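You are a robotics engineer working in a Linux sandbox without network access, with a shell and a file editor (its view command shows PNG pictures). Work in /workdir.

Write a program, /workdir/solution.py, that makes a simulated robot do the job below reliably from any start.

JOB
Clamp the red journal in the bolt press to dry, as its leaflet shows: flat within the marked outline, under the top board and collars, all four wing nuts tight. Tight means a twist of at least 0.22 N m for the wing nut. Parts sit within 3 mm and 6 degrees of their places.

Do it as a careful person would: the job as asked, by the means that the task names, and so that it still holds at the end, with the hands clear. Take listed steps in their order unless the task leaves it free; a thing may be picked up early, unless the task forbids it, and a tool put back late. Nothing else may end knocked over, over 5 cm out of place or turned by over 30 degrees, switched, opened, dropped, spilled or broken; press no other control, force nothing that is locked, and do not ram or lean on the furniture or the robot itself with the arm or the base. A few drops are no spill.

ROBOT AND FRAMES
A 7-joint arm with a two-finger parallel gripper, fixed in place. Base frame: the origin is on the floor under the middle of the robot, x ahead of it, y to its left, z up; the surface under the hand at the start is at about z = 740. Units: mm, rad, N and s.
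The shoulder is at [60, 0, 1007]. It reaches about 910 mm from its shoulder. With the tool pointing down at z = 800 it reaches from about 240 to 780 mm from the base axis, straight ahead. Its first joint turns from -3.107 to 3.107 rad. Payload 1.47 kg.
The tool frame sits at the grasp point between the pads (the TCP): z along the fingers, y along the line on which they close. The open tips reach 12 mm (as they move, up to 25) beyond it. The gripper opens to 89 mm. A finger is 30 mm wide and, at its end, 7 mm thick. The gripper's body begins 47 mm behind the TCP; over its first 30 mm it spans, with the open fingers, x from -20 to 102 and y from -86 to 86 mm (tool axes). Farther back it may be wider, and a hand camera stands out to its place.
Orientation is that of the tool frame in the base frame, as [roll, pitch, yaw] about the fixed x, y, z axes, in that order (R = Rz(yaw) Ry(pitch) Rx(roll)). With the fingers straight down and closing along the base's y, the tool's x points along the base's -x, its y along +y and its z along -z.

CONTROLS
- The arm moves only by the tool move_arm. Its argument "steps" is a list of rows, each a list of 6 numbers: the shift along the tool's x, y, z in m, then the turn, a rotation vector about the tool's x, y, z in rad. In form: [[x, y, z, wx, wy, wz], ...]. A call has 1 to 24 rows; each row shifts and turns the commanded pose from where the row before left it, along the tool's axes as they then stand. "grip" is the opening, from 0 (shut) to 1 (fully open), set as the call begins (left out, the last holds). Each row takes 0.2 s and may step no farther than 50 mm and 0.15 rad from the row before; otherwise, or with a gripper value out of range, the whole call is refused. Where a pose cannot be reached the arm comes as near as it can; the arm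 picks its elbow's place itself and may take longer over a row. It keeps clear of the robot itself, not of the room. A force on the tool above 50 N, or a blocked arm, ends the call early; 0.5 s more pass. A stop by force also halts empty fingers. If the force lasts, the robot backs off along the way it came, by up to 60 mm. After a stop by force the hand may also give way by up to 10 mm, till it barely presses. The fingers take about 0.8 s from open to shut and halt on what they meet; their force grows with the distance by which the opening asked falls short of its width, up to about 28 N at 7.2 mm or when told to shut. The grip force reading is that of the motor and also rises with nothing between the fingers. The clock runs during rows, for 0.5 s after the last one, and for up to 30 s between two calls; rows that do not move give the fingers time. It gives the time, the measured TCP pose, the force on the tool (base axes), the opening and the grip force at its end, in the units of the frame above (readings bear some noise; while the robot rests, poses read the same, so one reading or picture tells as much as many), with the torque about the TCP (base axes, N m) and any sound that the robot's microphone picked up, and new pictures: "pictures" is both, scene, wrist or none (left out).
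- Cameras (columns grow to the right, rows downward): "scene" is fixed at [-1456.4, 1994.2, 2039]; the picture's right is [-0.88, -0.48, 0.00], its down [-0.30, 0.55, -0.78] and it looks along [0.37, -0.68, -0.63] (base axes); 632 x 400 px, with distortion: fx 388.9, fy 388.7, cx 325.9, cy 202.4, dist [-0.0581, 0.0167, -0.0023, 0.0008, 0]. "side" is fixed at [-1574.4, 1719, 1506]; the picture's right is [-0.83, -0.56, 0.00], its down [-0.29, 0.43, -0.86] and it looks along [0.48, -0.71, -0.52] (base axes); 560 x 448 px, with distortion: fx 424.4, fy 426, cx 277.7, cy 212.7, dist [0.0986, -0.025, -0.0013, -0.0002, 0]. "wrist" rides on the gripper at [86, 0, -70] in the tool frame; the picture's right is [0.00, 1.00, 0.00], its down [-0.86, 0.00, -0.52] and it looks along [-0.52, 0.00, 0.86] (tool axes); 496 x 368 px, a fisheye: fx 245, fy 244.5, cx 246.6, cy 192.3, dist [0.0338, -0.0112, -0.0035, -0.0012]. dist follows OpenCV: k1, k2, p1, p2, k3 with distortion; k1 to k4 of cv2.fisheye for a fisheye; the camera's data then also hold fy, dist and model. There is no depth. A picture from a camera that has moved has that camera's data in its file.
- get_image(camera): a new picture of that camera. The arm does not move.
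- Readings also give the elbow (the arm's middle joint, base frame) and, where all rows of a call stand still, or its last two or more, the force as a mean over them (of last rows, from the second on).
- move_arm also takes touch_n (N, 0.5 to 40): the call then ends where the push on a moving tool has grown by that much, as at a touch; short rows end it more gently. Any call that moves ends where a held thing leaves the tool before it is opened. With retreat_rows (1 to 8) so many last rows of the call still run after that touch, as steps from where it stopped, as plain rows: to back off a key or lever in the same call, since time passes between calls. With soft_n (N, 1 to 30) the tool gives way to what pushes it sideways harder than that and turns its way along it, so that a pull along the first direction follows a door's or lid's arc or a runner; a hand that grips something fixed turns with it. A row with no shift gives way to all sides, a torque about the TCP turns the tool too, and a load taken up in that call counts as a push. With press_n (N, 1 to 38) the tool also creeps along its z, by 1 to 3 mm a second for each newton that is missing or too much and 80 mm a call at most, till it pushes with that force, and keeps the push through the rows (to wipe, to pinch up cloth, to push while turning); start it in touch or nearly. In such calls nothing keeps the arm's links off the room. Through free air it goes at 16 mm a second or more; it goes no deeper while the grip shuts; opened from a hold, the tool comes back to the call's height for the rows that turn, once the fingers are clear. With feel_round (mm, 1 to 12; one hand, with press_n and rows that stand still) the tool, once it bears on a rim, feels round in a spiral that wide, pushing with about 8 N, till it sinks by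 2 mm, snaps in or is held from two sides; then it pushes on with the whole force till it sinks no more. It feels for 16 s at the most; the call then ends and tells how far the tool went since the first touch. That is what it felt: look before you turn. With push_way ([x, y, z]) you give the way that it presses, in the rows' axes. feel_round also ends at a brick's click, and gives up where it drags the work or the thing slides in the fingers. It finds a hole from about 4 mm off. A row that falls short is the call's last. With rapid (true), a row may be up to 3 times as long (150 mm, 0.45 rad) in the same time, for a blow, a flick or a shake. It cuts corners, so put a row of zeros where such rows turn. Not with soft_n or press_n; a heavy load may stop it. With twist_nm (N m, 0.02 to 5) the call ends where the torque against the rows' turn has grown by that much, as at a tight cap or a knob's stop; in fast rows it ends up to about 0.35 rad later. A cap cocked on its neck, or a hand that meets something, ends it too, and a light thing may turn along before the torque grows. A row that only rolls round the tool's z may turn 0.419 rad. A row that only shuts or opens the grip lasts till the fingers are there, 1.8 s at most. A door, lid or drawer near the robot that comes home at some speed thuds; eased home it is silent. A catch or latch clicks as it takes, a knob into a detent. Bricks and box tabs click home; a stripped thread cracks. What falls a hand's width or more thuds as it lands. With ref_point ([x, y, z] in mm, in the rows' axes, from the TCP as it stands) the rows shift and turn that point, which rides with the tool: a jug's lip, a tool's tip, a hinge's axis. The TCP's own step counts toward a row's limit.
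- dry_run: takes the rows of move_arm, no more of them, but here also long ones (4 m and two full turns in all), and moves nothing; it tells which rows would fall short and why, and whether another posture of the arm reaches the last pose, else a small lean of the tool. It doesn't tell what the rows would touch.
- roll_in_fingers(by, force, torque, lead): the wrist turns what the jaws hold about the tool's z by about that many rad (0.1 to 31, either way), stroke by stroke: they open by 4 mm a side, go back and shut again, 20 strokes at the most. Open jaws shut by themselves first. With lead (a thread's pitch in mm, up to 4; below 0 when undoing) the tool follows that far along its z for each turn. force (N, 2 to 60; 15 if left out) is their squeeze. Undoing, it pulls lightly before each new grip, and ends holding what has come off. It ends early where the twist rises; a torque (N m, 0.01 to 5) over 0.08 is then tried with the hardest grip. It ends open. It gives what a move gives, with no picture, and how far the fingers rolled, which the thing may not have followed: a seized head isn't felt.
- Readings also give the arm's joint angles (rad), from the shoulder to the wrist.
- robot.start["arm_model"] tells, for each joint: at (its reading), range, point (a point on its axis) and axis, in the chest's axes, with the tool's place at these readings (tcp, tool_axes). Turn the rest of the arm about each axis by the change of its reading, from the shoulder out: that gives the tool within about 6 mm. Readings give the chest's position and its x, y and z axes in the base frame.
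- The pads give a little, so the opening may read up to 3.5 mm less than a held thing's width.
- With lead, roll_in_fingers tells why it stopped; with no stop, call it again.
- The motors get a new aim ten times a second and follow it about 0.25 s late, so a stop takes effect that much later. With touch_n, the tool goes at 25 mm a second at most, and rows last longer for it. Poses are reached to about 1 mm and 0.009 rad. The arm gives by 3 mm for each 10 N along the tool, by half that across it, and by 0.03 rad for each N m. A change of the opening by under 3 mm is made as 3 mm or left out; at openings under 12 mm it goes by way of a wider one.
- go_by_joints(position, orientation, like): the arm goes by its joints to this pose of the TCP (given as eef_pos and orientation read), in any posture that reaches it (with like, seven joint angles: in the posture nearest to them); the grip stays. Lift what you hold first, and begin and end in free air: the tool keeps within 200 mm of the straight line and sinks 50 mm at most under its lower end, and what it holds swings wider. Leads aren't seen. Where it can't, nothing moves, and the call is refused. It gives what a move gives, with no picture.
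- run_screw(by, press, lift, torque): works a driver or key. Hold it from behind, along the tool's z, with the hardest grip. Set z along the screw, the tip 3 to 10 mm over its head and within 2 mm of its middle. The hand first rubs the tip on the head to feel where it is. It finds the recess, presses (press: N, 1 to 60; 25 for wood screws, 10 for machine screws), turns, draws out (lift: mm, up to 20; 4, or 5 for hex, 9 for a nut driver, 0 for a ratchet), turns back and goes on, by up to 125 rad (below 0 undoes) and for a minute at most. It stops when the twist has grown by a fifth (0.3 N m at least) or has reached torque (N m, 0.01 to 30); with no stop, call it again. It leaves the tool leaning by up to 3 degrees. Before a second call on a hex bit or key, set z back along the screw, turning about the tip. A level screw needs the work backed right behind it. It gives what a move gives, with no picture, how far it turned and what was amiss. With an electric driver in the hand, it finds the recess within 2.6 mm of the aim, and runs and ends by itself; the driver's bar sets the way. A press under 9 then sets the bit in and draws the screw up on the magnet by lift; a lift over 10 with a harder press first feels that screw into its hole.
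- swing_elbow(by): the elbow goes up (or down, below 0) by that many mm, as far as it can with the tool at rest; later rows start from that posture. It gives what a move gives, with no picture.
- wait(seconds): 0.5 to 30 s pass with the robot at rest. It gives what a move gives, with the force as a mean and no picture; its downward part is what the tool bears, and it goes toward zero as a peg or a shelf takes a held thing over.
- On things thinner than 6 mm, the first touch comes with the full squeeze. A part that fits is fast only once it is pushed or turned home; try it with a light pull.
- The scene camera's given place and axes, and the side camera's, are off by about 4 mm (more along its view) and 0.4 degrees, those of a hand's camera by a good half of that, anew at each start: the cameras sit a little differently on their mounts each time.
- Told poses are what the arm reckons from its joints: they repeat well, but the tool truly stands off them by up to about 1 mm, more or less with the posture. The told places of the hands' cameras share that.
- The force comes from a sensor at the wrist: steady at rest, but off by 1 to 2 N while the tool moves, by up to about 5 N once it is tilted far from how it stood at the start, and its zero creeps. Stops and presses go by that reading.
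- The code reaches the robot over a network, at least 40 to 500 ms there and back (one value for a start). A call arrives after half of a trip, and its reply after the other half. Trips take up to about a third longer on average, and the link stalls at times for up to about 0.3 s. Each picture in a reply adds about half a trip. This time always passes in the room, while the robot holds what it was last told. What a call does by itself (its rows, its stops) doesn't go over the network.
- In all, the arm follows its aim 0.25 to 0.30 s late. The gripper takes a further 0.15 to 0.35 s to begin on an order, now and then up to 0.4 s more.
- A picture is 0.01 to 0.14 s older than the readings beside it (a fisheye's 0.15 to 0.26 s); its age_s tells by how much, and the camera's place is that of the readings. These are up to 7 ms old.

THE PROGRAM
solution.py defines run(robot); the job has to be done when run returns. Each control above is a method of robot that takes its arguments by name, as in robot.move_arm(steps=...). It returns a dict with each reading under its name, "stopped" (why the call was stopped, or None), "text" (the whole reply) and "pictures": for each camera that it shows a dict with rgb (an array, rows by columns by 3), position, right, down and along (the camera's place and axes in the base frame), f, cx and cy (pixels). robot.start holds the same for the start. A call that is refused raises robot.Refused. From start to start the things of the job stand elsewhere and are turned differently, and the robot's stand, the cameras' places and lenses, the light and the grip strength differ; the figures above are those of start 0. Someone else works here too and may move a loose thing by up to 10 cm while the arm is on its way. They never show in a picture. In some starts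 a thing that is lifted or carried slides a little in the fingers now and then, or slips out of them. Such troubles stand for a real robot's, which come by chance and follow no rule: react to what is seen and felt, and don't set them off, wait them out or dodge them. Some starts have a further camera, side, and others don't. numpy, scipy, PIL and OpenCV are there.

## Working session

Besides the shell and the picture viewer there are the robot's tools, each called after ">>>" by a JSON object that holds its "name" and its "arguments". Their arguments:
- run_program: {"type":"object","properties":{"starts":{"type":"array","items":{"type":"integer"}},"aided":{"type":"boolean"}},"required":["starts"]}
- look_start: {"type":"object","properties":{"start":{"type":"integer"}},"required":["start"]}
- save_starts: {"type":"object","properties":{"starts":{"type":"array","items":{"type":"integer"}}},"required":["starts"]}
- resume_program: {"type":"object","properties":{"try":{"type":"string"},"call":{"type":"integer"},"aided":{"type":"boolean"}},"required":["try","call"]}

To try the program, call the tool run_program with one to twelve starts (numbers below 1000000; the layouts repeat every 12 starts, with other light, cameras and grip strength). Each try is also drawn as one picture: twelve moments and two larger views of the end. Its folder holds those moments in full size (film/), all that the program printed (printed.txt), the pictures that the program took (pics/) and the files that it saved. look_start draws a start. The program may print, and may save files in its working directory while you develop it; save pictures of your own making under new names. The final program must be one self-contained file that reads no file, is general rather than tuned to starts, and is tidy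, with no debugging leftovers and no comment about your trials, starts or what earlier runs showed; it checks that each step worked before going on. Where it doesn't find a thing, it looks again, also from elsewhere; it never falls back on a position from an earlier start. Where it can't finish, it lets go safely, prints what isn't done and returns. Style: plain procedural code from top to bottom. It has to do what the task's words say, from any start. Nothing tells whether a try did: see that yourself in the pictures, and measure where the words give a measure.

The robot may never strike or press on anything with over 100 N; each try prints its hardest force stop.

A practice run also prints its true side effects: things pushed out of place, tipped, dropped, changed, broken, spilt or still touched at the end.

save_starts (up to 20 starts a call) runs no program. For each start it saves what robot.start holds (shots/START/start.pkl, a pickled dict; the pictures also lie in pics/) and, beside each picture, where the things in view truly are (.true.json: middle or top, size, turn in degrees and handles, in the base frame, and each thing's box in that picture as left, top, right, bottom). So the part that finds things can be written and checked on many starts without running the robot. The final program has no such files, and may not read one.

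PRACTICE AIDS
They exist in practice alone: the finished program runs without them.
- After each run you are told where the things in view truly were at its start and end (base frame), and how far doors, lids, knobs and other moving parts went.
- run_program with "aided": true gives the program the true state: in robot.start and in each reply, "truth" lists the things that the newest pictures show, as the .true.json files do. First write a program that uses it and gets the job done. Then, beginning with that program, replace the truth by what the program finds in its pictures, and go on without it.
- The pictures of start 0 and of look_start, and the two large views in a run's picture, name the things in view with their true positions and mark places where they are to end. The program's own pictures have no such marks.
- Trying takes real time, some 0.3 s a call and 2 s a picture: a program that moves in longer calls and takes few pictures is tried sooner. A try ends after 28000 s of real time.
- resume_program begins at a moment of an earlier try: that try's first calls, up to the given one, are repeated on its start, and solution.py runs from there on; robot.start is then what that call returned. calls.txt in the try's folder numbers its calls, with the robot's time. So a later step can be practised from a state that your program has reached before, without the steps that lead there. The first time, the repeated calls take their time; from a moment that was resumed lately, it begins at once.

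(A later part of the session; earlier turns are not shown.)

>>> {"name": "run_program", "arguments": {"starts": [120,121,122,123,124,125,126,127,128,129,130,131], "aided": true}}

```text
start 120: the program ran to its end; ended at 732 s after 444 calls; force stops 0; side effects: none; picture: runs/020_start120/film.png
truly, at the start (base frame, mm): bolt press middle [549.0, -86.0, 790.0], turned 12.0 degrees; red journal middle [565.0, 76.0, 801.0], turned 176.0 degrees; top board middle [549.0, -314.0, 762.0], turned -152.0 degrees; black collar middle [380.0, -33.0, 746.0], turned -26.0 degrees; black collar middle [738.0, 62.0, 746.0], turned 89.0 degrees; black collar middle [365.0, 69.0, 746.0], turned 100.0 degrees; black collar middle [767.0, 137.0, 746.0], turned 74.0 degrees; wing nut middle [531.0, 172.0, 748.0], turned -68.0 degrees; wing nut middle [700.0, 113.0, 748.0], turned -154.0 degrees; wing nut middle [691.0, 225.0, 748.0], turned -135.0 degrees
truly, at the end (base frame, mm): bolt press middle [549.0, -86.0, 790.0], turned 12.0 degrees; red journal middle [549.0, -85.0, 786.0], turned -168.0 degrees; top board middle [551.0, -85.0, 820.0], turned -169.0 degrees; black collar middle [632.0, -19.0, 820.0], turned -45.0 degrees; black collar middle [652.0, -114.0, 820.0], turned 80.0 degrees; black collar middle [467.0, -151.0, 820.0], turned 72.0 degrees; black collar middle [513.0, -92.0, 848.0], turned -4.0 degrees; wing nut middle [531.0, 172.0, 748.0], turned -68.0 degrees; wing nut middle [594.0, 180.0, 748.0], turned 38.0 degrees; wing nut middle [700.0, 113.0, 748.0], turned -154.0 degrees; wing nut middle [691.0, 225.0, 748.0], turned -135.0 degrees; book rest middle [565.0, 76.0, 760.0], turned -94.0 degrees
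Setback: the collar isn't where it was.
Setback: TEST drop.
Setback: no clear way to reach it.
Setback: no clear way to reach it.
Setback: the collar isn't where it was.
Setback: no clear way to reach it.
Setback: no clear way to reach it.
Setback: no clear way to reach it.
Setback: no clear way to reach it.
Setback: no clear way to reach it.
Not done: putting on all collars; putting on all wing nuts; tightening the wing nuts.

start 121: the program ran to its end; ended at 1930 s after 1179 calls; force stops 1, the hardest at 50 N; side effects: none; picture: runs/020_start121/film.png
truly, at the start (base frame, mm): bolt press middle [597.0, -27.0, 790.0], turned -89.0 degrees; red journal middle [620.0, 154.0, 801.0], turned -177.0 degrees; top board middle [526.0, -282.0, 762.0], turned 174.0 degrees; black collar middle [781.0, 238.0, 746.0], turned -29.0 degrees; black collar middle [710.0, 88.0, 746.0], turned 89.0 degrees; black collar middle [483.0, -92.0, 746.0], turned 126.0 degrees; black collar middle [730.0, -57.0, 746.0], turned 78.0 degrees; wing nut middle [404.0, 156.0, 748.0], turned 140.0 degrees; wing nut middle [382.0, 71.0, 748.0], turned -99.0 degrees; wing nut middle [790.0, 112.0, 748.0], turned 156.0 degrees; wing nut middle [495.0, 79.0, 748.0], turned 95.0 degrees; book rest middle [620.0, 154.0, 760.0], turned -87.0 degrees
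truly, at the end (base frame, mm): bolt press middle [592.0, -30.0, 790.0], turned -92.0 degrees; red journal middle [591.0, -27.0, 786.0], turned 87.0 degrees; top board middle [592.0, -31.0, 820.0], turned -92.0 degrees; black collar middle [643.0, 62.0, 820.0], turned 172.0 degrees; black collar middle [541.0, -122.0, 820.0], turned 52.0 degrees; black collar middle [548.0, 65.0, 820.0], turned 152.0 degrees; black collar middle [636.0, -126.0, 820.0], turned 66.0 degrees; wing nut middle [548.0, 65.0, 844.0], turned -82.0 degrees; wing nut middle [403.0, 503.0, 748.0], turned -153.0 degrees; wing nut middle [597.0, 39.0, 825.0], turned -118.0 degrees; wing nut middle [636.0, -126.0, 844.0], turned -102.0 degrees; book rest middle [620.0, 154.0, 760.0], turned -87.0 degrees; press leaflet middle [931.0, -10.0, 873.0], turned -90.0 degrees
Setback: TEST drop.
Setback: the nut slipped in the fingers.
Setback: the press isn't where it was.
Setback: the fingers didn't close on the nut.
Setback: the nut slipped in the fingers.
Setback: the fingers didn't close on the nut.
Setback: TEST drop.
Setback: the fingers didn't close on the nut.
Setback: the fingers didn't close on the nut.
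Setback: the nut isn't where it was.
Setback: no nut is to be seen.
Setback: the fingers didn't close on the nut.
Setback: the fingers didn't close on the nut.
Setback: the fingers didn't close on the nut.
Setback: no nut is to be seen.
Setback: TEST drop.
Not done: putting on all wing nuts; tightening the wing nuts.

start 122: the program ran to its end; ended at 1648 s after 1006 calls; force stops 0; side effects: none; picture: runs/020_start122/film.png
truly, at the start (base frame, mm): bolt press middle [531.0, -202.0, 790.0], turned 16.0 degrees; red journal middle [547.0, 2.0, 801.0], turned -177.0 degrees; top board middle [633.0, -430.0, 762.0], turned 170.0 degrees; black collar middle [723.0, -166.0, 746.0], turned 90.0 degrees; black collar middle [760.0, 34.0, 746.0], turned 161.0 degrees; wing nut middle [354.0, 43.0, 748.0], turned -156.0 degrees; wing nut middle [855.0, 63.0, 748.0], turned -2.0 degrees; wing nut middle [671.0, 11.0, 748.0], turned 90.0 degrees; letter e type middle [555.0, -630.0, 756.0], turned -86.0 degrees; brass rule middle [645.0, -580.0, 756.0], turned 0.0 degrees
truly, at the end (base frame, mm): bolt press middle [530.0, -201.0, 790.0], turned 16.0 degrees; red journal middle [529.0, -202.0, 786.0], turned -163.0 degrees; top board middle [529.0, -201.0, 820.0], turned -163.0 degrees; black collar middle [427.0, -182.0, 820.0], turned -52.0 degrees; black collar middle [453.0, -274.0, 820.0], turned -121.0 degrees; black collar middle [607.0, -129.0, 820.0], turned 95.0 degrees; black collar middle [634.0, -221.0, 820.0], turned 136.0 degrees; wing nut middle [454.0, -274.0, 844.0], turned 55.0 degrees; wing nut middle [634.0, -221.0, 844.0], turned 69.0 degrees; wing nut middle [426.0, -182.0, 844.0], turned -116.0 degrees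; wing nut middle [607.0, -128.0, 844.0], turned -103.0 degrees; book rest middle [547.0, 2.0, 760.0], turned -87.0 degrees; press leaflet middle [927.0, -194.0, 873.0], turned -88.0 degrees
Setback: the top board isn't to be seen.
Setback: the top board isn't to be seen.
Setback: no clear way to reach it.
Setback: the top board isn't to be seen.
Setback: the top board isn't to be seen.
Setback: the top board isn't to be seen.
Setback: the top board isn't to be seen.
Setback: the top board isn't to be seen.
Setback: TEST drop.
Setback: the nut isn't where it was.
Setback: TEST drop.
Setback: TEST drop.
Setback: TEST drop.
Setback: TEST drop.
The journal is clamped and all four wing nuts are tight.

start 123: the program ran to its end; ended at 1423 s after 767 calls; force stops 0; side effects: none; picture: runs/020_start123/film.png
truly, at the start (base frame, mm): bolt press middle [539.0, -161.0, 790.0], turned -173.0 degrees; red journal middle [528.0, 35.0, 801.0], turned 157.0 degrees; top board middle [530.0, -391.0, 762.0], turned -146.0 degrees; black collar middle [363.0, -99.0, 746.0], turned -9.0 degrees; black collar middle [377.0, 17.0, 746.0], turned 144.0 degrees; black collar middle [706.0, -52.0, 746.0], turned -149.0 degrees; black collar middle [704.0, -109.0, 746.0], turned -123.0 degrees; wing nut middle [693.0, 8.0, 748.0], turned -21.0 degrees; wing nut middle [635.0, -50.0, 748.0], turned -176.0 degrees; wing nut middle [575.0, 168.0, 748.0], turned -113.0 degrees; book rest middle [528.0, 35.0, 760.0], turned -113.0 degrees
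truly, at the end (base frame, mm): bolt press middle [539.0, -161.0, 790.0], turned -173.0 degrees; red journal middle [539.0, -161.0, 786.0], turned -173.0 degrees; top board middle [538.0, -163.0, 820.0], turned 7.0 degrees; black collar middle [452.0, -221.0, 820.0], turned -31.0 degrees; black collar middle [429.0, -130.0, 825.0], turned -42.0 degrees; black collar middle [638.0, -196.0, 820.0], turned -149.0 degrees; black collar middle [626.0, -101.0, 820.0], turned -123.0 degrees; wing nut middle [435.0, -208.0, 825.0], turned 94.0 degrees; wing nut middle [626.0, -101.0, 844.0], turned 80.0 degrees; wing nut middle [575.0, 168.0, 748.0], turned -113.0 degrees; wing nut middle [731.0, 123.0, 748.0], turned 144.0 degrees; book rest middle [528.0, 35.0, 760.0], turned -113.0 degrees; press leaflet middle [863.0, -126.0, 873.0], turned -91.0 degrees; brass rule middle [595.0, -580.0, 756.0], turned 0.0 degrees
Setback: TEST drop.
Setback: no collar is to be seen.
Setback: no collar is to be seen.
Setback: a collar is missing.
Setback: a collar is missing.
Setback: TEST drop.
Setback: no collar is to be seen.
Setback: no collar is to be seen.
Setback: TEST drop.
Setback: no collar is to be seen.
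Setback: no collar is to be seen.
Setback: no collar is to be seen.
Setback: no collar is to be seen.
Setback: no collar is to be seen.
Setback: a collar is missing.
Setback: no collar is to be seen.
Setback: no collar is to be seen.
Not done: putting on all collars; putting on all wing nuts; tightening the wing nuts.

start 124: the program ran to its end; ended at 1872 s after 1075 calls; force stops 0; side effects: none; picture: runs/020_start124/film.png
truly, at the start (base frame, mm): bolt press middle [455.0, -123.0, 790.0], turned -177.0 degrees; red journal middle [575.0, 20.0, 801.0], turned 179.0 degrees; top board middle [547.0, -391.0, 762.0], turned -14.0 degrees; black collar middle [370.0, 31.0, 746.0], turned 20.0 degrees; black collar middle [655.0, -76.0, 746.0], turned 101.0 degrees; black collar middle [313.0, 6.0, 746.0], turned -34.0 degrees; black collar middle [424.0, 12.0, 746.0], turned 19.0 degrees; wing nut middle [628.0, -132.0, 748.0], turned 116.0 degrees; wing nut middle [476.0, 140.0, 748.0], turned 147.0 degrees; wing nut middle [653.0, -208.0, 748.0], turned -98.0 degrees; book rest middle [575.0, 20.0, 760.0], turned -91.0 degrees
truly, at the end (base frame, mm): bolt press middle [452.0, -120.0, 790.0], turned -175.0 degrees; red journal middle [452.0, -121.0, 786.0], turned -175.0 degrees; top board middle [451.0, -121.0, 820.0], turned 5.0 degrees; black collar middle [364.0, -177.0, 820.0], turned -17.0 degrees; black collar middle [355.0, -82.0, 820.0], turned 101.0 degrees; black collar middle [550.0, -161.0, 820.0], turned -55.0 degrees; black collar middle [542.0, -65.0, 820.0], turned 26.0 degrees; wing nut middle [363.0, -177.0, 844.0], turned -121.0 degrees; wing nut middle [354.0, -81.0, 844.0], turned 74.0 degrees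; wing nut middle [550.0, -160.0, 844.0], turned -109.0 degrees; wing nut middle [542.0, -64.0, 844.0], turned -98.0 degrees; book rest middle [575.0, 20.0, 760.0], turned -91.0 degrees
Setback: TEST drop.
Setback: the collar slipped in the fingers.
Setback: the collar didn't go over its bolt.
Setback: the collar didn't go over its bolt.
Setback: the collar isn't where it was.
Setback: TEST drop.
Setback: TEST drop.
Setback: the nut isn't where it was.
Setback: TEST drop.
Setback: TEST drop.
The journal is clamped and all four wing nuts are tight.

start 125: the program ran to its end; ended at 1553 s after 918 calls; force stops 0; side effects: none; picture: runs/020_start125/film.png
truly, at the start (base frame, mm): bolt press middle [554.0, -126.0, 790.0], turned 100.0 degrees; red journal middle [615.0, 55.0, 801.0], turned -180.0 degrees; top board middle [591.0, -388.0, 762.0], turned 13.0 degrees; black collar middle [723.0, -146.0, 746.0], turned -101.0 degrees; black collar middle [408.0, -29.0, 746.0], turned 166.0 degrees; black collar middle [724.0, 0.0, 746.0], turned -49.0 degrees; wing nut middle [875.0, 129.0, 748.0], turned -2.0 degrees; wing nut middle [515.0, 153.0, 748.0], turned -52.0 degrees; brass rule middle [645.0, -530.0, 756.0], turned 0.0 degrees; letter e type middle [555.0, -580.0, 756.0], turned -86.0 degrees; letter a type middle [623.0, -580.0, 756.0], turned -88.0 degrees
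truly, at the end (base frame, mm): bolt press middle [554.0, -126.0, 790.0], turned 101.0 degrees; red journal middle [553.0, -126.0, 786.0], turned 101.0 degrees; top board middle [553.0, -127.0, 820.0], turned 100.0 degrees; black collar middle [618.0, -210.0, 820.0], turned -107.0 degrees; black collar middle [490.0, -43.0, 820.0], turned 172.0 degrees; black collar middle [585.0, -25.0, 820.0], turned -59.0 degrees; black collar middle [524.0, -228.0, 820.0], turned -81.0 degrees; wing nut middle [524.0, -227.0, 844.0], turned -116.0 degrees; wing nut middle [618.0, -210.0, 844.0], turned 69.0 degrees; wing nut middle [490.0, -43.0, 844.0], turned 84.0 degrees; wing nut middle [584.0, -25.0, 844.0], turned 87.0 degrees; book rest middle [615.0, 55.0, 760.0], turned -90.0 degrees; press leaflet middle [893.0, -136.0, 873.0], turned -82.0 degrees; brass rule middle [645.0, -530.0, 756.0], turned 0.0 degrees
truly, parts that move: brown mailer right front ear turns from 90 (shut) to 0 (open) degrees: -0 at the start, -0 to -0 on the way, -0 at the end
Setback: TEST drop.
Setback: TEST drop.
Setback: TEST drop.
Setback: TEST drop.
Setback: the fingers didn't close on the nut.
Setback: the fingers didn't close on the nut.
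Setback: the fingers didn't come down on the nut.
Setback: TEST drop.
The journal is clamped and all four wing nuts are tight.

start 126: the program ran to its end; ended at 2114 s after 1095 calls; force stops 2, the hardest at 150 N; side effects: none; picture: runs/020_start126/film.png
truly, at the start (base frame, mm): bolt press middle [571.0, 28.0, 790.0], turned -92.0 degrees; red journal middle [574.0, 226.0, 801.0], turned 144.0 degrees; top board middle [498.0, -222.0, 762.0], turned -21.0 degrees; black collar middle [362.0, 27.0, 746.0], turned 135.0 degrees; black collar middle [841.0, 347.0, 746.0], turned -126.0 degrees; black collar middle [683.0, 243.0, 746.0], turned 37.0 degrees; black collar middle [688.0, -7.0, 746.0], turned 44.0 degrees; wing nut middle [399.0, 230.0, 748.0], turned 75.0 degrees; wing nut middle [736.0, -105.0, 748.0], turned -22.0 degrees; brass rule middle [595.0, -380.0, 756.0], turned 0.0 degrees; letter e type middle [505.0, -430.0, 756.0], turned -86.0 degrees; letter a type middle [573.0, -430.0, 756.0], turned -88.0 degrees
truly, at the end (base frame, mm): bolt press middle [570.0, 28.0, 790.0], turned -92.0 degrees; red journal middle [570.0, 29.0, 786.0], turned 88.0 degrees; top board middle [572.0, 30.0, 820.0], turned 88.0 degrees; black collar middle [616.0, -67.0, 820.0], turned 122.0 degrees; black collar middle [520.0, -64.0, 820.0], turned 66.0 degrees; black collar middle [622.0, 121.0, 820.0], turned 35.0 degrees; black collar middle [525.0, 124.0, 820.0], turned 60.0 degrees; wing nut middle [653.0, 77.0, 748.0], turned -84.0 degrees; wing nut middle [621.0, 121.0, 844.0], turned -78.0 degrees; wing nut middle [616.0, -67.0, 844.0], turned 83.0 degrees; wing nut middle [525.0, 124.0, 844.0], turned 104.0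 degrees; book rest middle [574.0, 226.0, 760.0], turned -126.0 degrees; press leaflet middle [879.0, 62.0, 873.0], turned -90.0 degrees
Setback: no clear way to reach it.
Setback: TEST drop.
Setback: no clear way to reach it.
Setback: TEST drop.
Setback: no way there.
Setback: the arm met something.
Setback: TEST drop.
Setback: TEST drop.
Setback: no clear way to reach it.
Setback: no clear way to reach it.
Setback: the arm met something.
Setback: no clear way to reach it.
Setback: no clear way to reach it.
Setback: no clear way to reach it.
Setback: no clear way to reach it.
Setback: no clear way to reach it.
Setback: no clear way to reach it.
Setback: no clear way to reach it.
Setback: no clear way to reach it.
Setback: no clear way to reach it.
Setback: no clear way to reach it.
Not done: putting on all wing nuts; tightening the wing nuts.

start 127: the program ran to its end; ended at 1727 s after 893 calls; force stops 0; side effects: none; picture: runs/020_start127/film.png
truly, at the start (base frame, mm): bolt press middle [623.0, -171.0, 790.0], turned -161.0 degrees; red journal middle [566.0, 2.0, 801.0], turned -175.0 degrees; top board middle [500.0, -410.0, 762.0], turned 36.0 degrees; black collar middle [480.0, 164.0, 746.0], turned -60.0 degrees; black collar middle [764.0, 164.0, 746.0], turned -104.0 degrees; black collar middle [363.0, -103.0, 746.0], turned 27.0 degrees; wing nut middle [549.0, 94.0, 748.0], turned 35.0 degrees; wing nut middle [306.0, 71.0, 748.0], turned -12.0 degrees; wing nut middle [651.0, 129.0, 748.0], turned 171.0 degrees; book rest middle [566.0, 2.0, 760.0], turned -85.0 degrees
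truly, at the end (base frame, mm): bolt press middle [622.0, -170.0, 790.0], turned -161.0 degrees; red journal middle [622.0, -171.0, 786.0], turned -161.0 degrees; top board middle [623.0, -171.0, 820.0], turned -161.0 degrees; black collar middle [696.0, -94.0, 820.0], turned -78.0 degrees; black collar middle [518.0, -155.0, 820.0], turned -82.0 degrees; black collar middle [728.0, -185.0, 820.0], turned -139.0 degrees; black collar middle [549.0, -246.0, 820.0], turned 20.0 degrees; wing nut middle [695.0, -94.0, 844.0], turned -99.0 degrees; wing nut middle [549.0, -247.0, 844.0], turned 62.0 degrees; wing nut middle [675.0, -192.0, 822.0], turned -77.0 degrees; wing nut middle [766.0, -88.0, 748.0], turned 160.0 degrees; press leaflet middle [876.0, -177.0, 873.0], turned -90.0 degrees; book rest middle [566.0, 2.0, 760.0], turned -85.0 degrees; brass rule middle [595.0, -580.0, 756.0], turned 0.0 degrees
Setback: TEST drop.
Setback: TEST drop.
Setback: TEST drop.
Setback: TEST drop.
Setback: the fingers didn't close on the nut.
Setback: the fingers didn't close on the nut.
Setback: the fingers didn't close on the nut.
Setback: the fingers didn't close on the nut.
Setback: no nut is to be seen.
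Setback: the fingers didn't close on the nut.
Setback: the fingers didn't close on the nut.
Setback: the fingers didn't close on the nut.
The hand could not be moved clear.
Not done: putting on all wing nuts; tightening the wing nuts.

start 128: the program ran to its end; ended at 1534 s after 852 calls; force stops 0; side effects: none; picture: runs/020_start128/film.png
truly, at the start (base frame, mm): bolt press middle [464.0, 5.0, 790.0], turned 56.0 degrees; red journal middle [602.0, 208.0, 801.0], turned 155.0 degrees; top board middle [459.0, -228.0, 762.0], turned -170.0 degrees; black collar middle [581.0, 322.0, 746.0], turned 46.0 degrees; black collar middle [715.0, 321.0, 746.0], turned 37.0 degrees; black collar middle [666.0, 327.0, 746.0], turned -82.0 degrees; black collar middle [675.0, 16.0, 746.0], turned 26.0 degrees; wing nut middle [335.0, 282.0, 748.0], turned -55.0 degrees; wing nut middle [710.0, 65.0, 748.0], turned -164.0 degrees; wing nut middle [410.0, 270.0, 748.0], turned 40.0 degrees; wing nut middle [423.0, 200.0, 748.0], turned 68.0 degrees; book rest middle [602.0, 208.0, 760.0], turned -115.0 degrees
truly, at the end (base frame, mm): bolt press middle [463.0, 5.0, 790.0], turned 56.0 degrees; red journal middle [463.0, 5.0, 786.0], turned 56.0 degrees; top board middle [465.0, 5.0, 820.0], turned -125.0 degrees; black collar middle [451.0, -100.0, 820.0], turned 0.0 degrees; black collar middle [371.0, -45.0, 820.0], turned 109.0 degrees; black collar middle [556.0, 56.0, 820.0], turned -102.0 degrees; black collar middle [477.0, 110.0, 820.0], turned 41.0 degrees; wing nut middle [443.0, -17.0, 853.0], turned -125.0 degrees; wing nut middle [477.0, 110.0, 844.0], turned 104.0 degrees; wing nut middle [450.0, -100.0, 844.0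], turned -105.0 degrees; wing nut middle [370.0, 12.0, 751.0], turned 60.0 degrees; book rest middle [602.0, 208.0, 760.0], turned -115.0 degrees
Setback: TEST drop.
Setback: TEST drop.
Setback: no clear way to reach it.
Setback: TEST drop.
Setback: TEST drop.
Setback: no clear way to reach it.
Setback: no clear way to reach it.
Setback: no clear way to reach it.
Setback: no clear way to reach it.
Setback: no clear way to reach it.
Setback: no clear way to reach it.
Setback: no clear way to reach it.
Setback: no clear way to reach it.
Not done: putting on all wing nuts; tightening the wing nuts.

start 129: the program ran to its end; ended at 1984 s after 1168 calls; force stops 0; side effects: none; picture: runs/020_start129/film.png
truly, at the start (base frame, mm): bolt press middle [545.0, -87.0, 790.0], turned 11.0 degrees; red journal middle [568.0, 66.0, 801.0], turned -177.0 degrees; top board middle [508.0, -309.0, 762.0], turned -155.0 degrees; black collar middle [664.0, 179.0, 746.0], turned 18.0 degrees; black collar middle [749.0, 76.0, 746.0], turned 164.0 degrees; black collar middle [720.0, 25.0, 746.0], turned 79.0 degrees; black collar middle [668.0, 116.0, 746.0], turned -5.0 degrees; wing nut middle [495.0, 156.0, 748.0], turned -114.0 degrees; wing nut middle [431.0, 79.0, 748.0], turned -138.0 degrees; wing nut middle [516.0, 233.0, 748.0], turned -32.0 degrees; wing nut middle [806.0, 131.0, 748.0], turned 88.0 degrees; book rest middle [568.0, 66.0, 760.0], turned -87.0 degrees
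truly, at the end (base frame, mm): bolt press middle [545.0, -86.0, 790.0], turned 11.0 degrees; red journal middle [544.0, -87.0, 786.0], turned -169.0 degrees; top board middle [546.0, -86.0, 820.0], turned 11.0 degrees; black collar middle [647.0, -115.0, 820.0], turned 126.0 degrees; black collar middle [629.0, -21.0, 820.0], turned 95.0 degrees; black collar middle [463.0, -151.0, 820.0], turned -30.0 degrees; wing nut middle [628.0, -21.0, 844.0], turned 88.0 degrees; wing nut middle [642.0, 28.0, 748.0], turned 171.0 degrees; wing nut middle [462.0, -151.0, 844.0], turned -111.0 degrees; wing nut middle [647.0, -116.0, 844.0], turned 80.0 degrees; book rest middle [568.0, 66.0, 760.0], turned -87.0 degrees; press leaflet middle [894.0, -124.0, 873.0], turned -93.0 degrees; yellow painting t-shirt middle [666.0, 390.0, 775.0], its own corners (two of the hem, then the upper outer ends) [[746.0, 386.0, 742.0], [671.0, 367.0, 741.0], [649.0, 489.0, 741.0], [727.0, 317.0, 743.0]], the middle of its top edge [574.0, 443.0, 742.0], 17% lying open
Setback: the fingers didn't come down on the collar.
Setback: TEST drop.
Setback: the fingers didn't close on the collar.
Setback: no clear way to reach it.
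Setback: TEST drop.
Setback: no clear way to reach it.
Setback: TEST drop.
Setback: the fingers met something on their way down to the nut.
Setback: no clear way to reach it.
Setback: TEST drop.
Setback: no clear way to reach it.
Setback: no clear way to reach it.
Setback: no clear way to reach it.
Setback: no clear way to reach it.
Setback: no clear way to reach it.
Setback: no clear way to reach it.
Setback: no clear way to reach it.
Setback: no clear way to reach it.
Setback: no clear way to reach it.
Not done: putting on all wing nuts; tightening the wing nuts.

start 130: the program ran to its end; ended at 1103 s after 569 calls; force stops 0; side effects: none; picture: runs/020_start130/film.png
truly, at the start (base frame, mm): bolt press middle [609.0, -184.0, 790.0], turned -126.0 degrees; red journal middle [590.0, 14.0, 801.0], turned -176.0 degrees; top board middle [676.0, -425.0, 762.0], turned -166.0 degrees; black collar middle [407.0, -50.0, 746.0], turned 125.0 degrees; black collar middle [773.0, -79.0, 746.0], turned 167.0 degrees; black collar middle [536.0, 95.0, 746.0], turned -129.0 degrees; wing nut middle [461.0, 177.0, 748.0], turned -62.0 degrees
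truly, at the end (base frame, mm): bolt press middle [609.0, -184.0, 790.0], turned -126.0 degrees; red journal middle [609.0, -184.0, 786.0], turned -126.0 degrees; top board middle [609.0, -186.0, 820.0], turned -126.0 degrees; black collar middle [479.0, -420.0, 751.0], turned -135.0 degrees; black collar middle [702.0, -137.0, 820.0], turned -7.0 degrees; black collar middle [625.0, -81.0, 820.0], turned 172.0 degrees; black collar middle [593.0, -289.0, 820.0], turned -171.0 degrees; wing nut middle [667.0, 114.0, 748.0], turned -69.0 degrees; wing nut middle [706.0, -7.0, 748.0], turned 169.0 degrees; wing nut middle [757.0, 70.0, 748.0], turned 85.0 degrees; book rest middle [590.0, 14.0, 760.0], turned -86.0 degrees; press leaflet middle [937.0, -170.0, 873.0], turned -89.0 degrees
Setback: the fingers didn't close on the collar.
Setback: TEST drop.
Setback: the fingers met something on their way down to the collar.
Setback: the fingers met something on their way down to the collar.
Setback: no clear way to reach it.
Setback: the fingers met something on their way down to the collar.
Setback: the collar didn't go over its bolt.
Setback: the collar didn't go over its bolt.
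Setback: no collar is to be seen.
Setback: no collar is to be seen.
Not done: putting on all collars; putting on all wing nuts; tightening the wing nuts.

start 131: the program ran to its end; ended at 1634 s after 1015 calls; force stops 0; side effects: none; picture: runs/020_start131/film.png
truly, at the start (base frame, mm): bolt press middle [540.0, -170.0, 790.0], turned -90.0 degrees; red journal middle [550.0, 7.0, 801.0], turned -179.0 degrees; top board middle [616.0, -395.0, 762.0], turned -163.0 degrees; black collar middle [399.0, -163.0, 746.0], turned -82.0 degrees; black collar middle [442.0, 33.0, 746.0], turned -44.0 degrees; black collar middle [375.0, 5.0, 746.0], turned 67.0 degrees; black collar middle [657.0, -79.0, 746.0], turned 42.0 degrees; wing nut middle [728.0, 166.0, 748.0], turned -44.0 degrees; wing nut middle [636.0, 87.0, 748.0], turned 73.0 degrees; wing nut middle [699.0, 89.0, 748.0], turned -158.0 degrees; wing nut middle [721.0, -16.0, 748.0], turned -119.0 degrees; yellow painting t-shirt middle [666.0, 340.0, 775.0], its own corners (two of the hem, then the upper outer ends) [[746.0, 336.0, 742.0], [671.0, 317.0, 741.0], [649.0, 439.0, 741.0], [727.0, 267.0, 743.0]], the middle of its top edge [574.0, 393.0, 742.0], 17% lying open; book rest middle [550.0, 7.0, 760.0], turned -89.0 degrees
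truly, at the end (base frame, mm): bolt press middle [540.0, -170.0, 790.0], turned -90.0 degrees; red journal middle [540.0, -170.0, 786.0], turned 90.0 degrees; top board middle [541.0, -171.0, 820.0], turned -90.0 degrees; black collar middle [588.0, -264.0, 820.0], turned -68.0 degrees; black collar middle [492.0, -264.0, 820.0], turned -68.0 degrees; black collar middle [588.0, -76.0, 820.0], turned 17.0 degrees; black collar middle [493.0, -76.0, 820.0], turned 53.0 degrees; wing nut middle [627.0, -258.0, 748.0], turned 46.0 degrees; wing nut middle [492.0, -76.0, 844.0], turned 80.0 degrees; wing nut middle [492.0, -264.0, 844.0], turned 58.0 degrees; wing nut middle [588.0, -264.0, 844.0], turned -117.0 degrees; book rest middle [550.0, 7.0, 760.0], turned -89.0 degrees; press leaflet middle [882.0, -170.0, 873.0], turned -90.0 degrees
Setback: TEST drop.
Setback: TEST drop.
Setback: the nut isn't where it was.
Setback: the nut isn't where it was.
Setback: the nut isn't where it was.
Setback: the nut isn't where it was.
Setback: TEST drop.
Setback: the nut isn't where it was.
Setback: TEST drop.
Setback: TEST drop.
Setback: no clear way to reach it.
Setback: no clear way to reach it.
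Setback: no clear way to reach it.
Setback: no clear way to reach it.
Setback: no clear way to reach it.
Setback: no clear way to reach it.
Setback: no clear way to reach it.
Setback: no clear way to reach it.
Not done: putting on all wing nuts; tightening the wing nuts.
```

```bash
cd /workdir; ls; ls src dev; wc -l src/*; cat dev/mk.sh; cat dev/stress.py
```

```text
dev
pics
runs
shots
solution.py
src
src_old1
start0
dev:
cam0.py
f1.py
f2.py
f3.py
jr.py
kin0.py
lay.py
lg.sh
lib0.py
m0.png
m1.png
mk.sh
mont.py
off.py
pk.py
resume.py
rs.py
rz.sh
slips.py
stress.py
sub.py
sum.py
t1.py
t10.py
t11.py
t2.py
t20.py
t21.py
t22.py
t23.py
t24.py
t25.py
t26.py
t27.py
t28.py
t29.py
t3.py
t30.py
t31.py
t32.py
t4.py
t5.py
t6.py
t7.py
t8.py
t9.py
tail.py
tips.py
trk.py
v.png
v2.png
vw.py
x0.npy
x1.py

src:
a_head.py
b_arm.py
c_see.py
d_map.py
e_move.py
f_find.py
g_hand.py
h_job.py
x_run.py
  169 src/a_head.py
   67 src/b_arm.py
  214 src/c_see.py
   74 src/d_map.py
  227 src/e_move.py
  177 src/f_find.py
  223 src/g_hand.py
  284 src/h_job.py
   84 src/x_run.py
 1519 total
#!/bin/bash
# mk.sh [final | extra tail]
cd /workdir
cat src/[a-x]_*.py > solution.py
if [ "$1" != final ]; then cat dev/tail.py $1 >> solution.py; fi
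python3 -c "import ast;ast.parse(open('/workdir/solution.py').read())"
_rng = np.random.default_rng(); _dropped = set(); _mount = mount
def mount(bolt, *a):
    key = (S.held.kind, bolt)
    if key not in _dropped and key in (('collar', 3), ('nut', 0), ('nut', 1), ('nut', 2), ('nut', 3)):
        _dropped.add(key)
        p = apply(S.press, (_rng.uniform(-120, 120), _rng.uniform(-85, 85), 0)); p[2] = S.table + 190
        travel(*choose([(0, tool_pose(p, azimuth(p) + t)) for t in (0, 1, -1)], [], 0)); LOG('DROP', key, p)
        open_to(45); send([STILL] * 3); raise Setback('TEST drop')
    return _mount(bolt, *a)
_tp = take_part
def take_part(kind):
    if kind not in _dropped:
        _dropped.add(kind); drag_clear(min(loose(kind), key=lambda part: apart(part.pose, S.press)))
    _tp(kind)
def run_nut_down(bolt): pass
def tighten_nuts(): pass
```

```bash
cd /workdir; cat src/a_head.py src/b_arm.py
```

```text
"""Clamp the red journal in the bolt press: journal, top board, four collars, four wing nuts.

All lengths are in mm. A pose is a 4 x 4 matrix in the base frame. The origin of a thing lies in
the middle of its underside, that of the press on top of its base.
"""
from functools import lru_cache
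from itertools import product
from types import SimpleNamespace

import cv2
import numpy as np
from scipy.optimize import least_squares, minimize
from scipy.spatial.transform import Rotation

TABLE = 740
BASE_HEIGHT = 34
BOLTS = np.array([[94, 48, 0], [-94, -48, 0], [94, -48, 0], [-94, 48, 0]], float)
BOLT_LENGTH = 65
PITCH = 1.25
JOURNAL = (148, 106, 24)
JOURNAL_IN_REST = 8
BOARD = (224, 136, 16)
HANDLE = (90, 20, 28)
BOARD_TOP = JOURNAL[2] + BOARD[2]
COLLAR_RADIUS, COLLAR_HEIGHT = 12, 12
COLLAR_TOP = BOARD_TOP + COLLAR_HEIGHT
HUB_RADIUS, HUB_HEIGHT = 8.4, 12.5
WING = [(8, 3), (13, 4.5), (20.5, 16.5), (19, 21), (15.5, 22.3), (11, 20), (7.5, 12.5)]
WING_THICKNESS = 5
NUT_SINKS = 6
PINCH_HEIGHT = 15
TWIST = 0.3
HOVER = 55
# A finger from its tip back, in blocks: half width, thickness, and where the block begins and ends.
FINGER = [(15, 8, 0, 4), (15, 11, 4, 11), (15, 15, 11, 42), (17, 28, 42, 53), (20, 41, 53, 100)]

CELL = 2
MAP_X, MAP_Y = np.arange(160, 1060, CELL), np.arange(-700, 700, CELL)
CLUTTER_HEIGHT, SWING_HEIGHT = 75, 170
LEAFLET_HEIGHT, LEAFLET_SLOPE = 270, 1.5
UP = np.array([0, 0, 1.0])
STILL = [0.0] * 6

S = SimpleNamespace()


class Setback(Exception):
    """Something didn't go as planned; the step is begun again after a fresh look round."""


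class NoGrasp(Setback):
    """A part lies too hemmed in for the fingers to get round it."""


# ---------------------------------------------------------------- geometry

def pose(place=(0, 0, 0), turn=(0, 0, 0)):
    T = np.eye(4)
    T[:3, :3] = cv2.Rodrigues(np.array(turn, float))[0]
    T[:3, 3] = place
    return T


def level(x, y, z, yaw=0.0):
    return pose((x, y, z), (0, 0, yaw))


def tool_pose(place, yaw, tilt=0.0):
    """Fingers down, the camera's side toward yaw; a tilt swings the fingers toward that side."""
    return level(*place, yaw) @ pose(turn=(np.pi, 0, 0)) @ pose(turn=(0, tilt, 0))


def shifted(T, by):
    return pose(by) @ T


def raised(T, by):
    return shifted(T, by * UP)


def apply(T, points):
    return np.asarray(points, float) @ T[:3, :3].T + T[:3, 3]


def inverse(T):
    return np.linalg.inv(T)


def heading(T, axis=0):
    return np.arctan2(T[1, axis], T[0, axis])


def wrap(angle, period=2 * np.pi):
    return (angle + period / 2) % period - period / 2


def apart(A, B):
    return np.linalg.norm(A[:2, 3] - B[:2, 3])


def azimuth(place):
    return np.arctan2(place[1], place[0] - S.arm.points[0, 0])


def toward(yaw):
    return np.array([np.cos(yaw), np.sin(yaw), 0])


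def turn_between(A, B):
    return cv2.Rodrigues(A[:3, :3].T @ B[:3, :3])[0].ravel()


def blend(A, B, share):
    return shifted(A @ pose(turn=share * turn_between(A, B)), share * (B - A)[:3, 3])


def lattice(xs, ys, zs):
    return np.array(list(product(xs, ys, zs)), float)


def circle(radius, z, count=12, x=0.0, y=0.0):
    a = np.arange(count) * 2 * np.pi / count
    return np.c_[x + radius * np.cos(a), y + radius * np.sin(a), np.full(count, z)]


def cylinder(radius, low, high, x=0.0, y=0.0):
    return np.r_[circle(radius, low, 24, x, y), circle(radius, high, 24, x, y)]


def box(size, low=0.0):
    return lattice((-size[0] / 2, size[0] / 2), (-size[1] / 2, size[1] / 2), (low, low + size[2]))


def skin(*spans):
    """Points all over the faces of a box, 7 mm apart at most."""
    points = lattice(*[np.linspace(a, b, int(abs(b - a) // 7) + 2) for a, b in spans])
    return points[((points == points.min(0)) | (points == points.max(0))).any(1)]


# ---------------------------------------------------------------- shapes

COLLAR = [cylinder(COLLAR_RADIUS, 0, COLLAR_HEIGHT)]
NUT = [cylinder(HUB_RADIUS, 0, HUB_HEIGHT)] + [
    np.array([(side * x, y * WING_THICKNESS / 2, z) for x, z in WING for y in (1, -1)]) for side in (1, -1)]
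SHAPES = dict(collar=COLLAR, nut=NUT, board=[box(BOARD), box(HANDLE, BOARD[2])],
              journal=[box((JOURNAL[0], JOURNAL[2], JOURNAL[1]))])
MIDDLES = dict(collar=6, nut=10)
# How a part can rest: the tip of its axis from upright, and its roll about that axis.
RESTING = dict(collar=[(0, 0), (1.57, 0)], nut=[(0, 0), (1.57, 0), (1.57, 0.3), (1.57, -0.3), (2.12, 0)])


def tip_length(opening):
    """How far the fingertips reach beyond the TCP; they swing on 55 mm links."""
    return np.sqrt(55 ** 2 - (opening / 2 - 9) ** 2) - 29.3


def finger_blocks(opening):
    tip, half = tip_length(opening), opening / 2
    return [skin((-wide, wide), (side * half, side * (half + thick)), (tip - back, tip - front))
            for side in (1, -1)
            for wide, thick, front, back in FINGER]


@lru_cache
def hand_points(opening):
    body, camera = skin((-38, 38), (-54, 54), (-150, -74)), skin((38, 102), (-30, 30), (-115, -58))
    return np.vstack(finger_blocks(opening) + [body, camera])


# ---------------------------------------------------------------- the arm's joints

def learn_arm(start):
    model = start['arm_model']
    chest, tool = pose(start['chest position']), pose(model['tcp'])
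    chest[:3, :3], tool[:3, :3] = np.transpose(start['chest axes']), np.transpose(model['tool_axes'])
    axes = np.array(model['axis']) @ chest[:3, :3].T
    axes /= np.linalg.norm(axes, axis=1)[:, None]
    low, high = np.transpose(model['range'])
    S.arm = SimpleNamespace(at=np.array(model['at']), low=low + 0.12, high=high - 0.12, axes=axes,
                            points=apply(chest, model['point']), tool=chest @ tool)


def forward(joints):
    """The tool's pose, and a point on each joint's axis and that axis."""
    T, points, axes = np.eye(4), np.empty((7, 3)), np.empty((7, 3))
    for i, turn in enumerate(joints - S.arm.at):
        points[i], axes[i] = apply(T, S.arm.points[i]), T[:3, :3] @ S.arm.axes[i]
        T[:3, :3] = T[:3, :3] @ cv2.Rodrigues(S.arm.axes[i] * turn)[0]
        T[:3, 3] = points[i] - T[:3, :3] @ S.arm.points[i]
    return T @ S.arm.tool, points, axes


def solve(target, joints):
    """Joint angles for a pose, found from the given ones, with the elbow kept up; or None."""
    joints = np.array(joints, float)
    for step in range(50):
        T, points, axes = forward(joints)
        miss = np.r_[(target - T)[:3, 3] / 300, T[:3, :3] @ turn_between(T, target)]
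        J = np.vstack([np.cross(axes, T[:3, 3] - points).T / 300, axes.T])
        back = J.T @ np.linalg.inv(J @ J.T + 1e-3 * np.eye(6))
        elbow_up = -0.3 * joints * np.eye(7)[2] * (step < 30)
        change = back @ (miss - J @ elbow_up) + elbow_up
        joints += change / max(1, np.abs(change).max() / 0.4)
        joints[:6] = np.clip(joints, S.arm.low, S.arm.high)[:6]
        if np.abs(np.r_[miss, change]).max() < 2e-3:
            break
    return joints if np.abs(miss).max() < 3e-3 else None


def postures(target):
    """The ways of reaching a pose, as (awkwardness, joint angles), the easiest first."""
    shoulder, elbow, wrist = S.arm.points[1::2]
    near, far = apply(inverse(S.arm.tool), wrist), apply(inverse(target), shoulder)
    stretch = np.hypot(far[2] - near[2], np.hypot(*far[:2]) - np.hypot(*near[:2]))
    if stretch > np.linalg.norm(elbow - shoulder) + np.linalg.norm(wrist - elbow):
        return []
    found = []
    for forearm, bend in ((0, 1.1), (1.5, 1.1), (-1.5, 1.1), (0, -0.6), (2.7, 1), (-2.7, 1)):
        q = solve(target, [azimuth(target[:3, 3]), 0.2, 0, 1.9, forearm, bend, 0])
        if q is None:
            continue
        q[6] = wrap(q[6])
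        if S.arm.low[6] < q[6] < S.arm.high[6]:
            strain = (2 * abs(q[2]) + 3 * max(0, q[3] - 2.7, 1.0 - q[3]) + 0.3 * abs(q[4]) + 0.5 * (q[5] < 0.2)
                      + max(0, abs(q[6]) - 2.2))
            found.append((strain + 0.12 * np.abs(q - S.joints).sum(), q))
    return sorted(found, key=lambda posture: posture[0])


def link_points(joints):
    """Points round the underside of the forearm and the wrist."""
    points = forward(joints)[1]
    spine = np.r_[np.linspace(points[3], points[5], 7), np.linspace(points[5], points[6], 4)]
    return (spine[:, None] + np.r_[circle(56, -10, 12), circle(36, -44, 8), [[0, 0, -56]]]).reshape(-1, 3)
```

```bash
cd /workdir; cat src/e_move.py
```

```text
# ---------------------------------------------------------------- keeping clear

def press_solids():
    solids = [box((*BOARD[:2], BASE_HEIGHT), -BASE_HEIGHT)] + [cylinder(4, 0, BOLT_LENGTH, x, y) for x, y, _ in BOLTS]
    if S.journal_in:
        solids.append(box(JOURNAL))
    if S.board_on:
        solids += [box(BOARD, JOURNAL[2]), box(HANDLE, BOARD_TOP)]
    solids += [cylinder(COLLAR_RADIUS, 0, COLLAR_TOP, *BOLTS[i, :2]) for i in S.collars]
    solids += [cylinder(21, 0, BOLT_LENGTH + 16, *BOLTS[i, :2]) for i in S.nuts]
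    return [apply(S.press, solid) for solid in solids]


def paint(heights, solid, value):
    cells = np.int32(np.round((solid[:, [1, 0]] - (MAP_Y[0], MAP_X[0])) / CELL))
    cv2.fillConvexPoly(heights, cv2.convexHull(cells), value)


def map_obstacles(without=None, margin=6):
    """The height of everything on the table but the thing that is being handled, with a margin round the clutter."""
    solids = press_solids() + [apply(S.rest, box((120, 70, 32)))]
    for thing in S.loose:
        if thing is not without:
            solids += [apply(thing.pose, solid) for solid in SHAPES[thing.kind]]
    heights = np.full((len(MAP_X), len(MAP_Y)), S.table, np.float32)
    for solid in sorted(solids, key=lambda solid: solid[:, 2].max()):
        paint(heights, solid, solid[:, 2].max())
    clutter = (cv2.dilate if margin > 0 else cv2.erode)(S.clutter, disc(abs(margin) // CELL))
    S.heights = np.maximum(cv2.dilate(heights, np.ones((3, 3))), S.table + clutter)


def map_at(grid, points):
    i = np.clip(np.int32((points[:, 0] - MAP_X[0]) / CELL + 0.5), 0, len(MAP_X) - 1)
    j = np.clip(np.int32((points[:, 1] - MAP_Y[0]) / CELL + 0.5), 0, len(MAP_Y) - 1)
    return grid[i, j]


def clearance(points):
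    return (points[:, 2] - map_at(S.heights, points)).min()


def room_on(floor):
    """How far each cell of a level surface lies from its edges and from what stands on it."""
    return cv2.distanceTransform(np.uint8(np.abs(S.heights - floor) < 1), cv2.DIST_L2, 3) * CELL


def choose(options, openings, rise=50):
    """The cheapest of the (cost, tool pose, ...) options that is clear and in reach, also from above."""
    found = []
    for cost, tool, *details in sorted(options, key=lambda option: option[0]):
        if any(clearance(apply(tool, hand_points(width))) < 0.5 for width in openings):
            continue
        for strain, joints in postures(tool):
            above = solve(raised(tool, rise), joints)
            if above is not None and clearance(link_points(joints)) > 5:
                found.append((cost + strain, (tool, above, *details)))
                break
        if len(found) == 15 or found and cost > min(total for total, _ in found):
            break
    if not found:
        raise Setback('no clear way to reach it')
    return min(found, key=lambda option: option[0])[1]


# ---------------------------------------------------------------- moving

def note(reply):
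    S.reply = reply
    S.tool = pose(reply['eef_pos'], Rotation.from_euler('xyz', reply['orientation']).as_rotvec())
    S.joints, S.opening = np.array(reply['joint angles']), reply['gripper_width']
    if S.held and S.opening < S.held.width - 2.5:
        raise Setback(f'the {S.held.kind} slipped in the fingers')
    return reply['stopped']


def send(rows, **options):
    """Runs the rows; tells why they were stopped, if so."""
    for first in range(0, len(rows), 24):
        stopped = note(S.robot.move_arm(steps=rows[first:first + 24], **options))
        if stopped:
            return stopped
    return None


def rows_to(target, step):
    shift, turn = (target - S.tool)[:3, 3], turn_between(S.tool, target)
    count = int(max(np.linalg.norm(shift) / step, np.linalg.norm(turn) / 0.13)) + 1
    return [np.r_[blend(S.tool, target, i / count)[:3, :3].T @ shift / count / 1000, turn / count].tolist()
            for i in range(count)]


def move_to(target, step=35):
    if send(rows_to(target, step)):
        raise Setback('the hand met something')


def settle_at(target):
    """Moves to a pose and takes up what the arm falls short of it."""
    for _ in range(2):
        send(rows_to(target, 25) + [STILL])
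        if np.abs(target - S.tool)[:3, 3].max() < 0.45 and np.linalg.norm(turn_between(S.tool, target)) < 0.008:
            break


def feel_to(target, step=4, force=4):
    """Moves gently to a pose; tells whether a touch ended the move before it."""
    for _ in range(4):
        before = S.tool
        if not send(rows_to(target, step), touch_n=force):
            return False
        if np.linalg.norm((S.tool - before)[:3, 3]) < 1.2:
            break
    return True


def open_to(opening):
    S.held = None
    send([STILL], grip=opening / 89)


def shut():
    """Shuts the fingers; gives the width at which they come to rest."""
    send([STILL], grip=0.0)
    for _ in range(3):
        if S.reply['gripper_force'] > 15:
            break
        send([STILL])
    return S.opening


def moving_points():
    points = hand_points(round(S.opening))
    return np.r_[points, S.held.points] if S.held else points


def line_clearance(A, B):
    return min(clearance(apply(blend(A, B, share), moving_points())) for share in np.linspace(0.2, 0.8, 7))


def swing_clearance(first, last):
    return min(min(clearance(apply(forward(q)[0], moving_points())) - 15, clearance(link_points(q)) + 5)
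               for q in np.linspace(first, last, 16))


def rise_to_swing(tool):
    return max(0, S.table + SWING_HEIGHT - apply(tool, moving_points())[:, 2].min())


def lifts(tool, joints):
    """Poses over this one from which the arm can swing, the best first; as (pose, joint angles, room on the way)."""
    rise, found = rise_to_swing(tool), []
    for share, pull in ((1, 0), (1, 50), (1, 100), (1, 170), (0.6, 100), (0.3, 50), (0, 0)):
        over = shifted(tool, share * rise * UP - pull * toward(azimuth(tool[:3, 3])))
        q = solve(over, joints) if share else joints
        if q is not None and (np.hypot(*over[:2, 3]) > 350 or not pull):
            found.append((over, q, line_clearance(tool, over)))
    return found


def plan_route(target, joints):
    """Where to lift to, the postures to swing through, and where to come down from."""
    home = solve(tool_pose((450, 0, S.table + 330), 0), [0, -0.3, 0, 2.1, 0, 1.3, 0])
    routes = []
    for via, (start, first, up), (end, last, down) in product(([], [home]), lifts(S.tool, S.joints), lifts(target, joints)):
        stops = [first, *via, last]
        routes.append((min(up, down, *map(swing_clearance, stops, stops[1:])), start, stops[1:], end))
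        if routes[-1][0] > 3:
            break
    return max(routes, key=lambda route: route[0])[1:]


def go_by_joints(target, **posture):
    orientation = Rotation.from_matrix(target[:3, :3]).as_euler('xyz').tolist()
    try:
        reply = S.robot.go_by_joints(position=target[:3, 3].tolist(), orientation=orientation, **posture)
    except S.robot.Refused:
        return False
    if note(reply):
        raise Setback('the arm met something')
    return True


def swing_to(joints, splits=3):
    """Goes to a posture, in stages if it is refused or so low that it mustn't sag; tells whether there was a way."""
    target = forward(joints)[0]
    safe = max(map(rise_to_swing, (S.tool, target))) < 10 or np.abs(joints - S.joints).max() < 0.8
    if safe and go_by_joints(target, like=joints.tolist()):
        return True
    return splits > 0 and swing_to((S.joints + joints) / 2, splits - 1) and swing_to(joints, splits - 1)


def travel(target, joints):
    """Goes to a pose in free air: straight if it is close by, else up, over by the joints, and down."""
    if np.abs(joints - S.joints).max() < 0.45 and line_clearance(S.tool, target) > 15:
        return move_to(target)
    start, stops, end = plan_route(target, joints)
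    if np.abs(start - S.tool).max() > 3:
        move_to(start)
    if not (all(swing_to(stop) for stop in stops) or go_by_joints(end)):
        raise Setback('no way there')
    if np.abs(target - S.tool).max() > 1:
        move_to(target)


# ---------------------------------------------------------------- looking

def look():
    send([STILL], pictures='wrist')
    return make_view(S.reply['pictures']['wrist'], S.tool, S.opening)


def camera_at(place, yaw, tilt):
    return tool_pose(place, yaw, tilt) @ pose(-S.lens)


def look_from(poses):
    travel(*choose([(0.2 * rank, tool) for rank, tool in enumerate(poses)], [round(S.opening)], 0))
    return look()


def look_down_on(place, distance=220, yaws=None):
    """A picture of a place from as nearly straight above as the arm can get."""
    yaws = azimuth(place) + np.array([0, 0.8, -0.8]) if yaws is None else yaws
    return look_from([camera_at(place + distance * (np.cos(lean) * UP - np.sin(lean) * toward(yaw)), yaw, lean + 0.25)
                      for lean in (0, -0.2, 0.2, 0.45, 0.7) for yaw in yaws])
```

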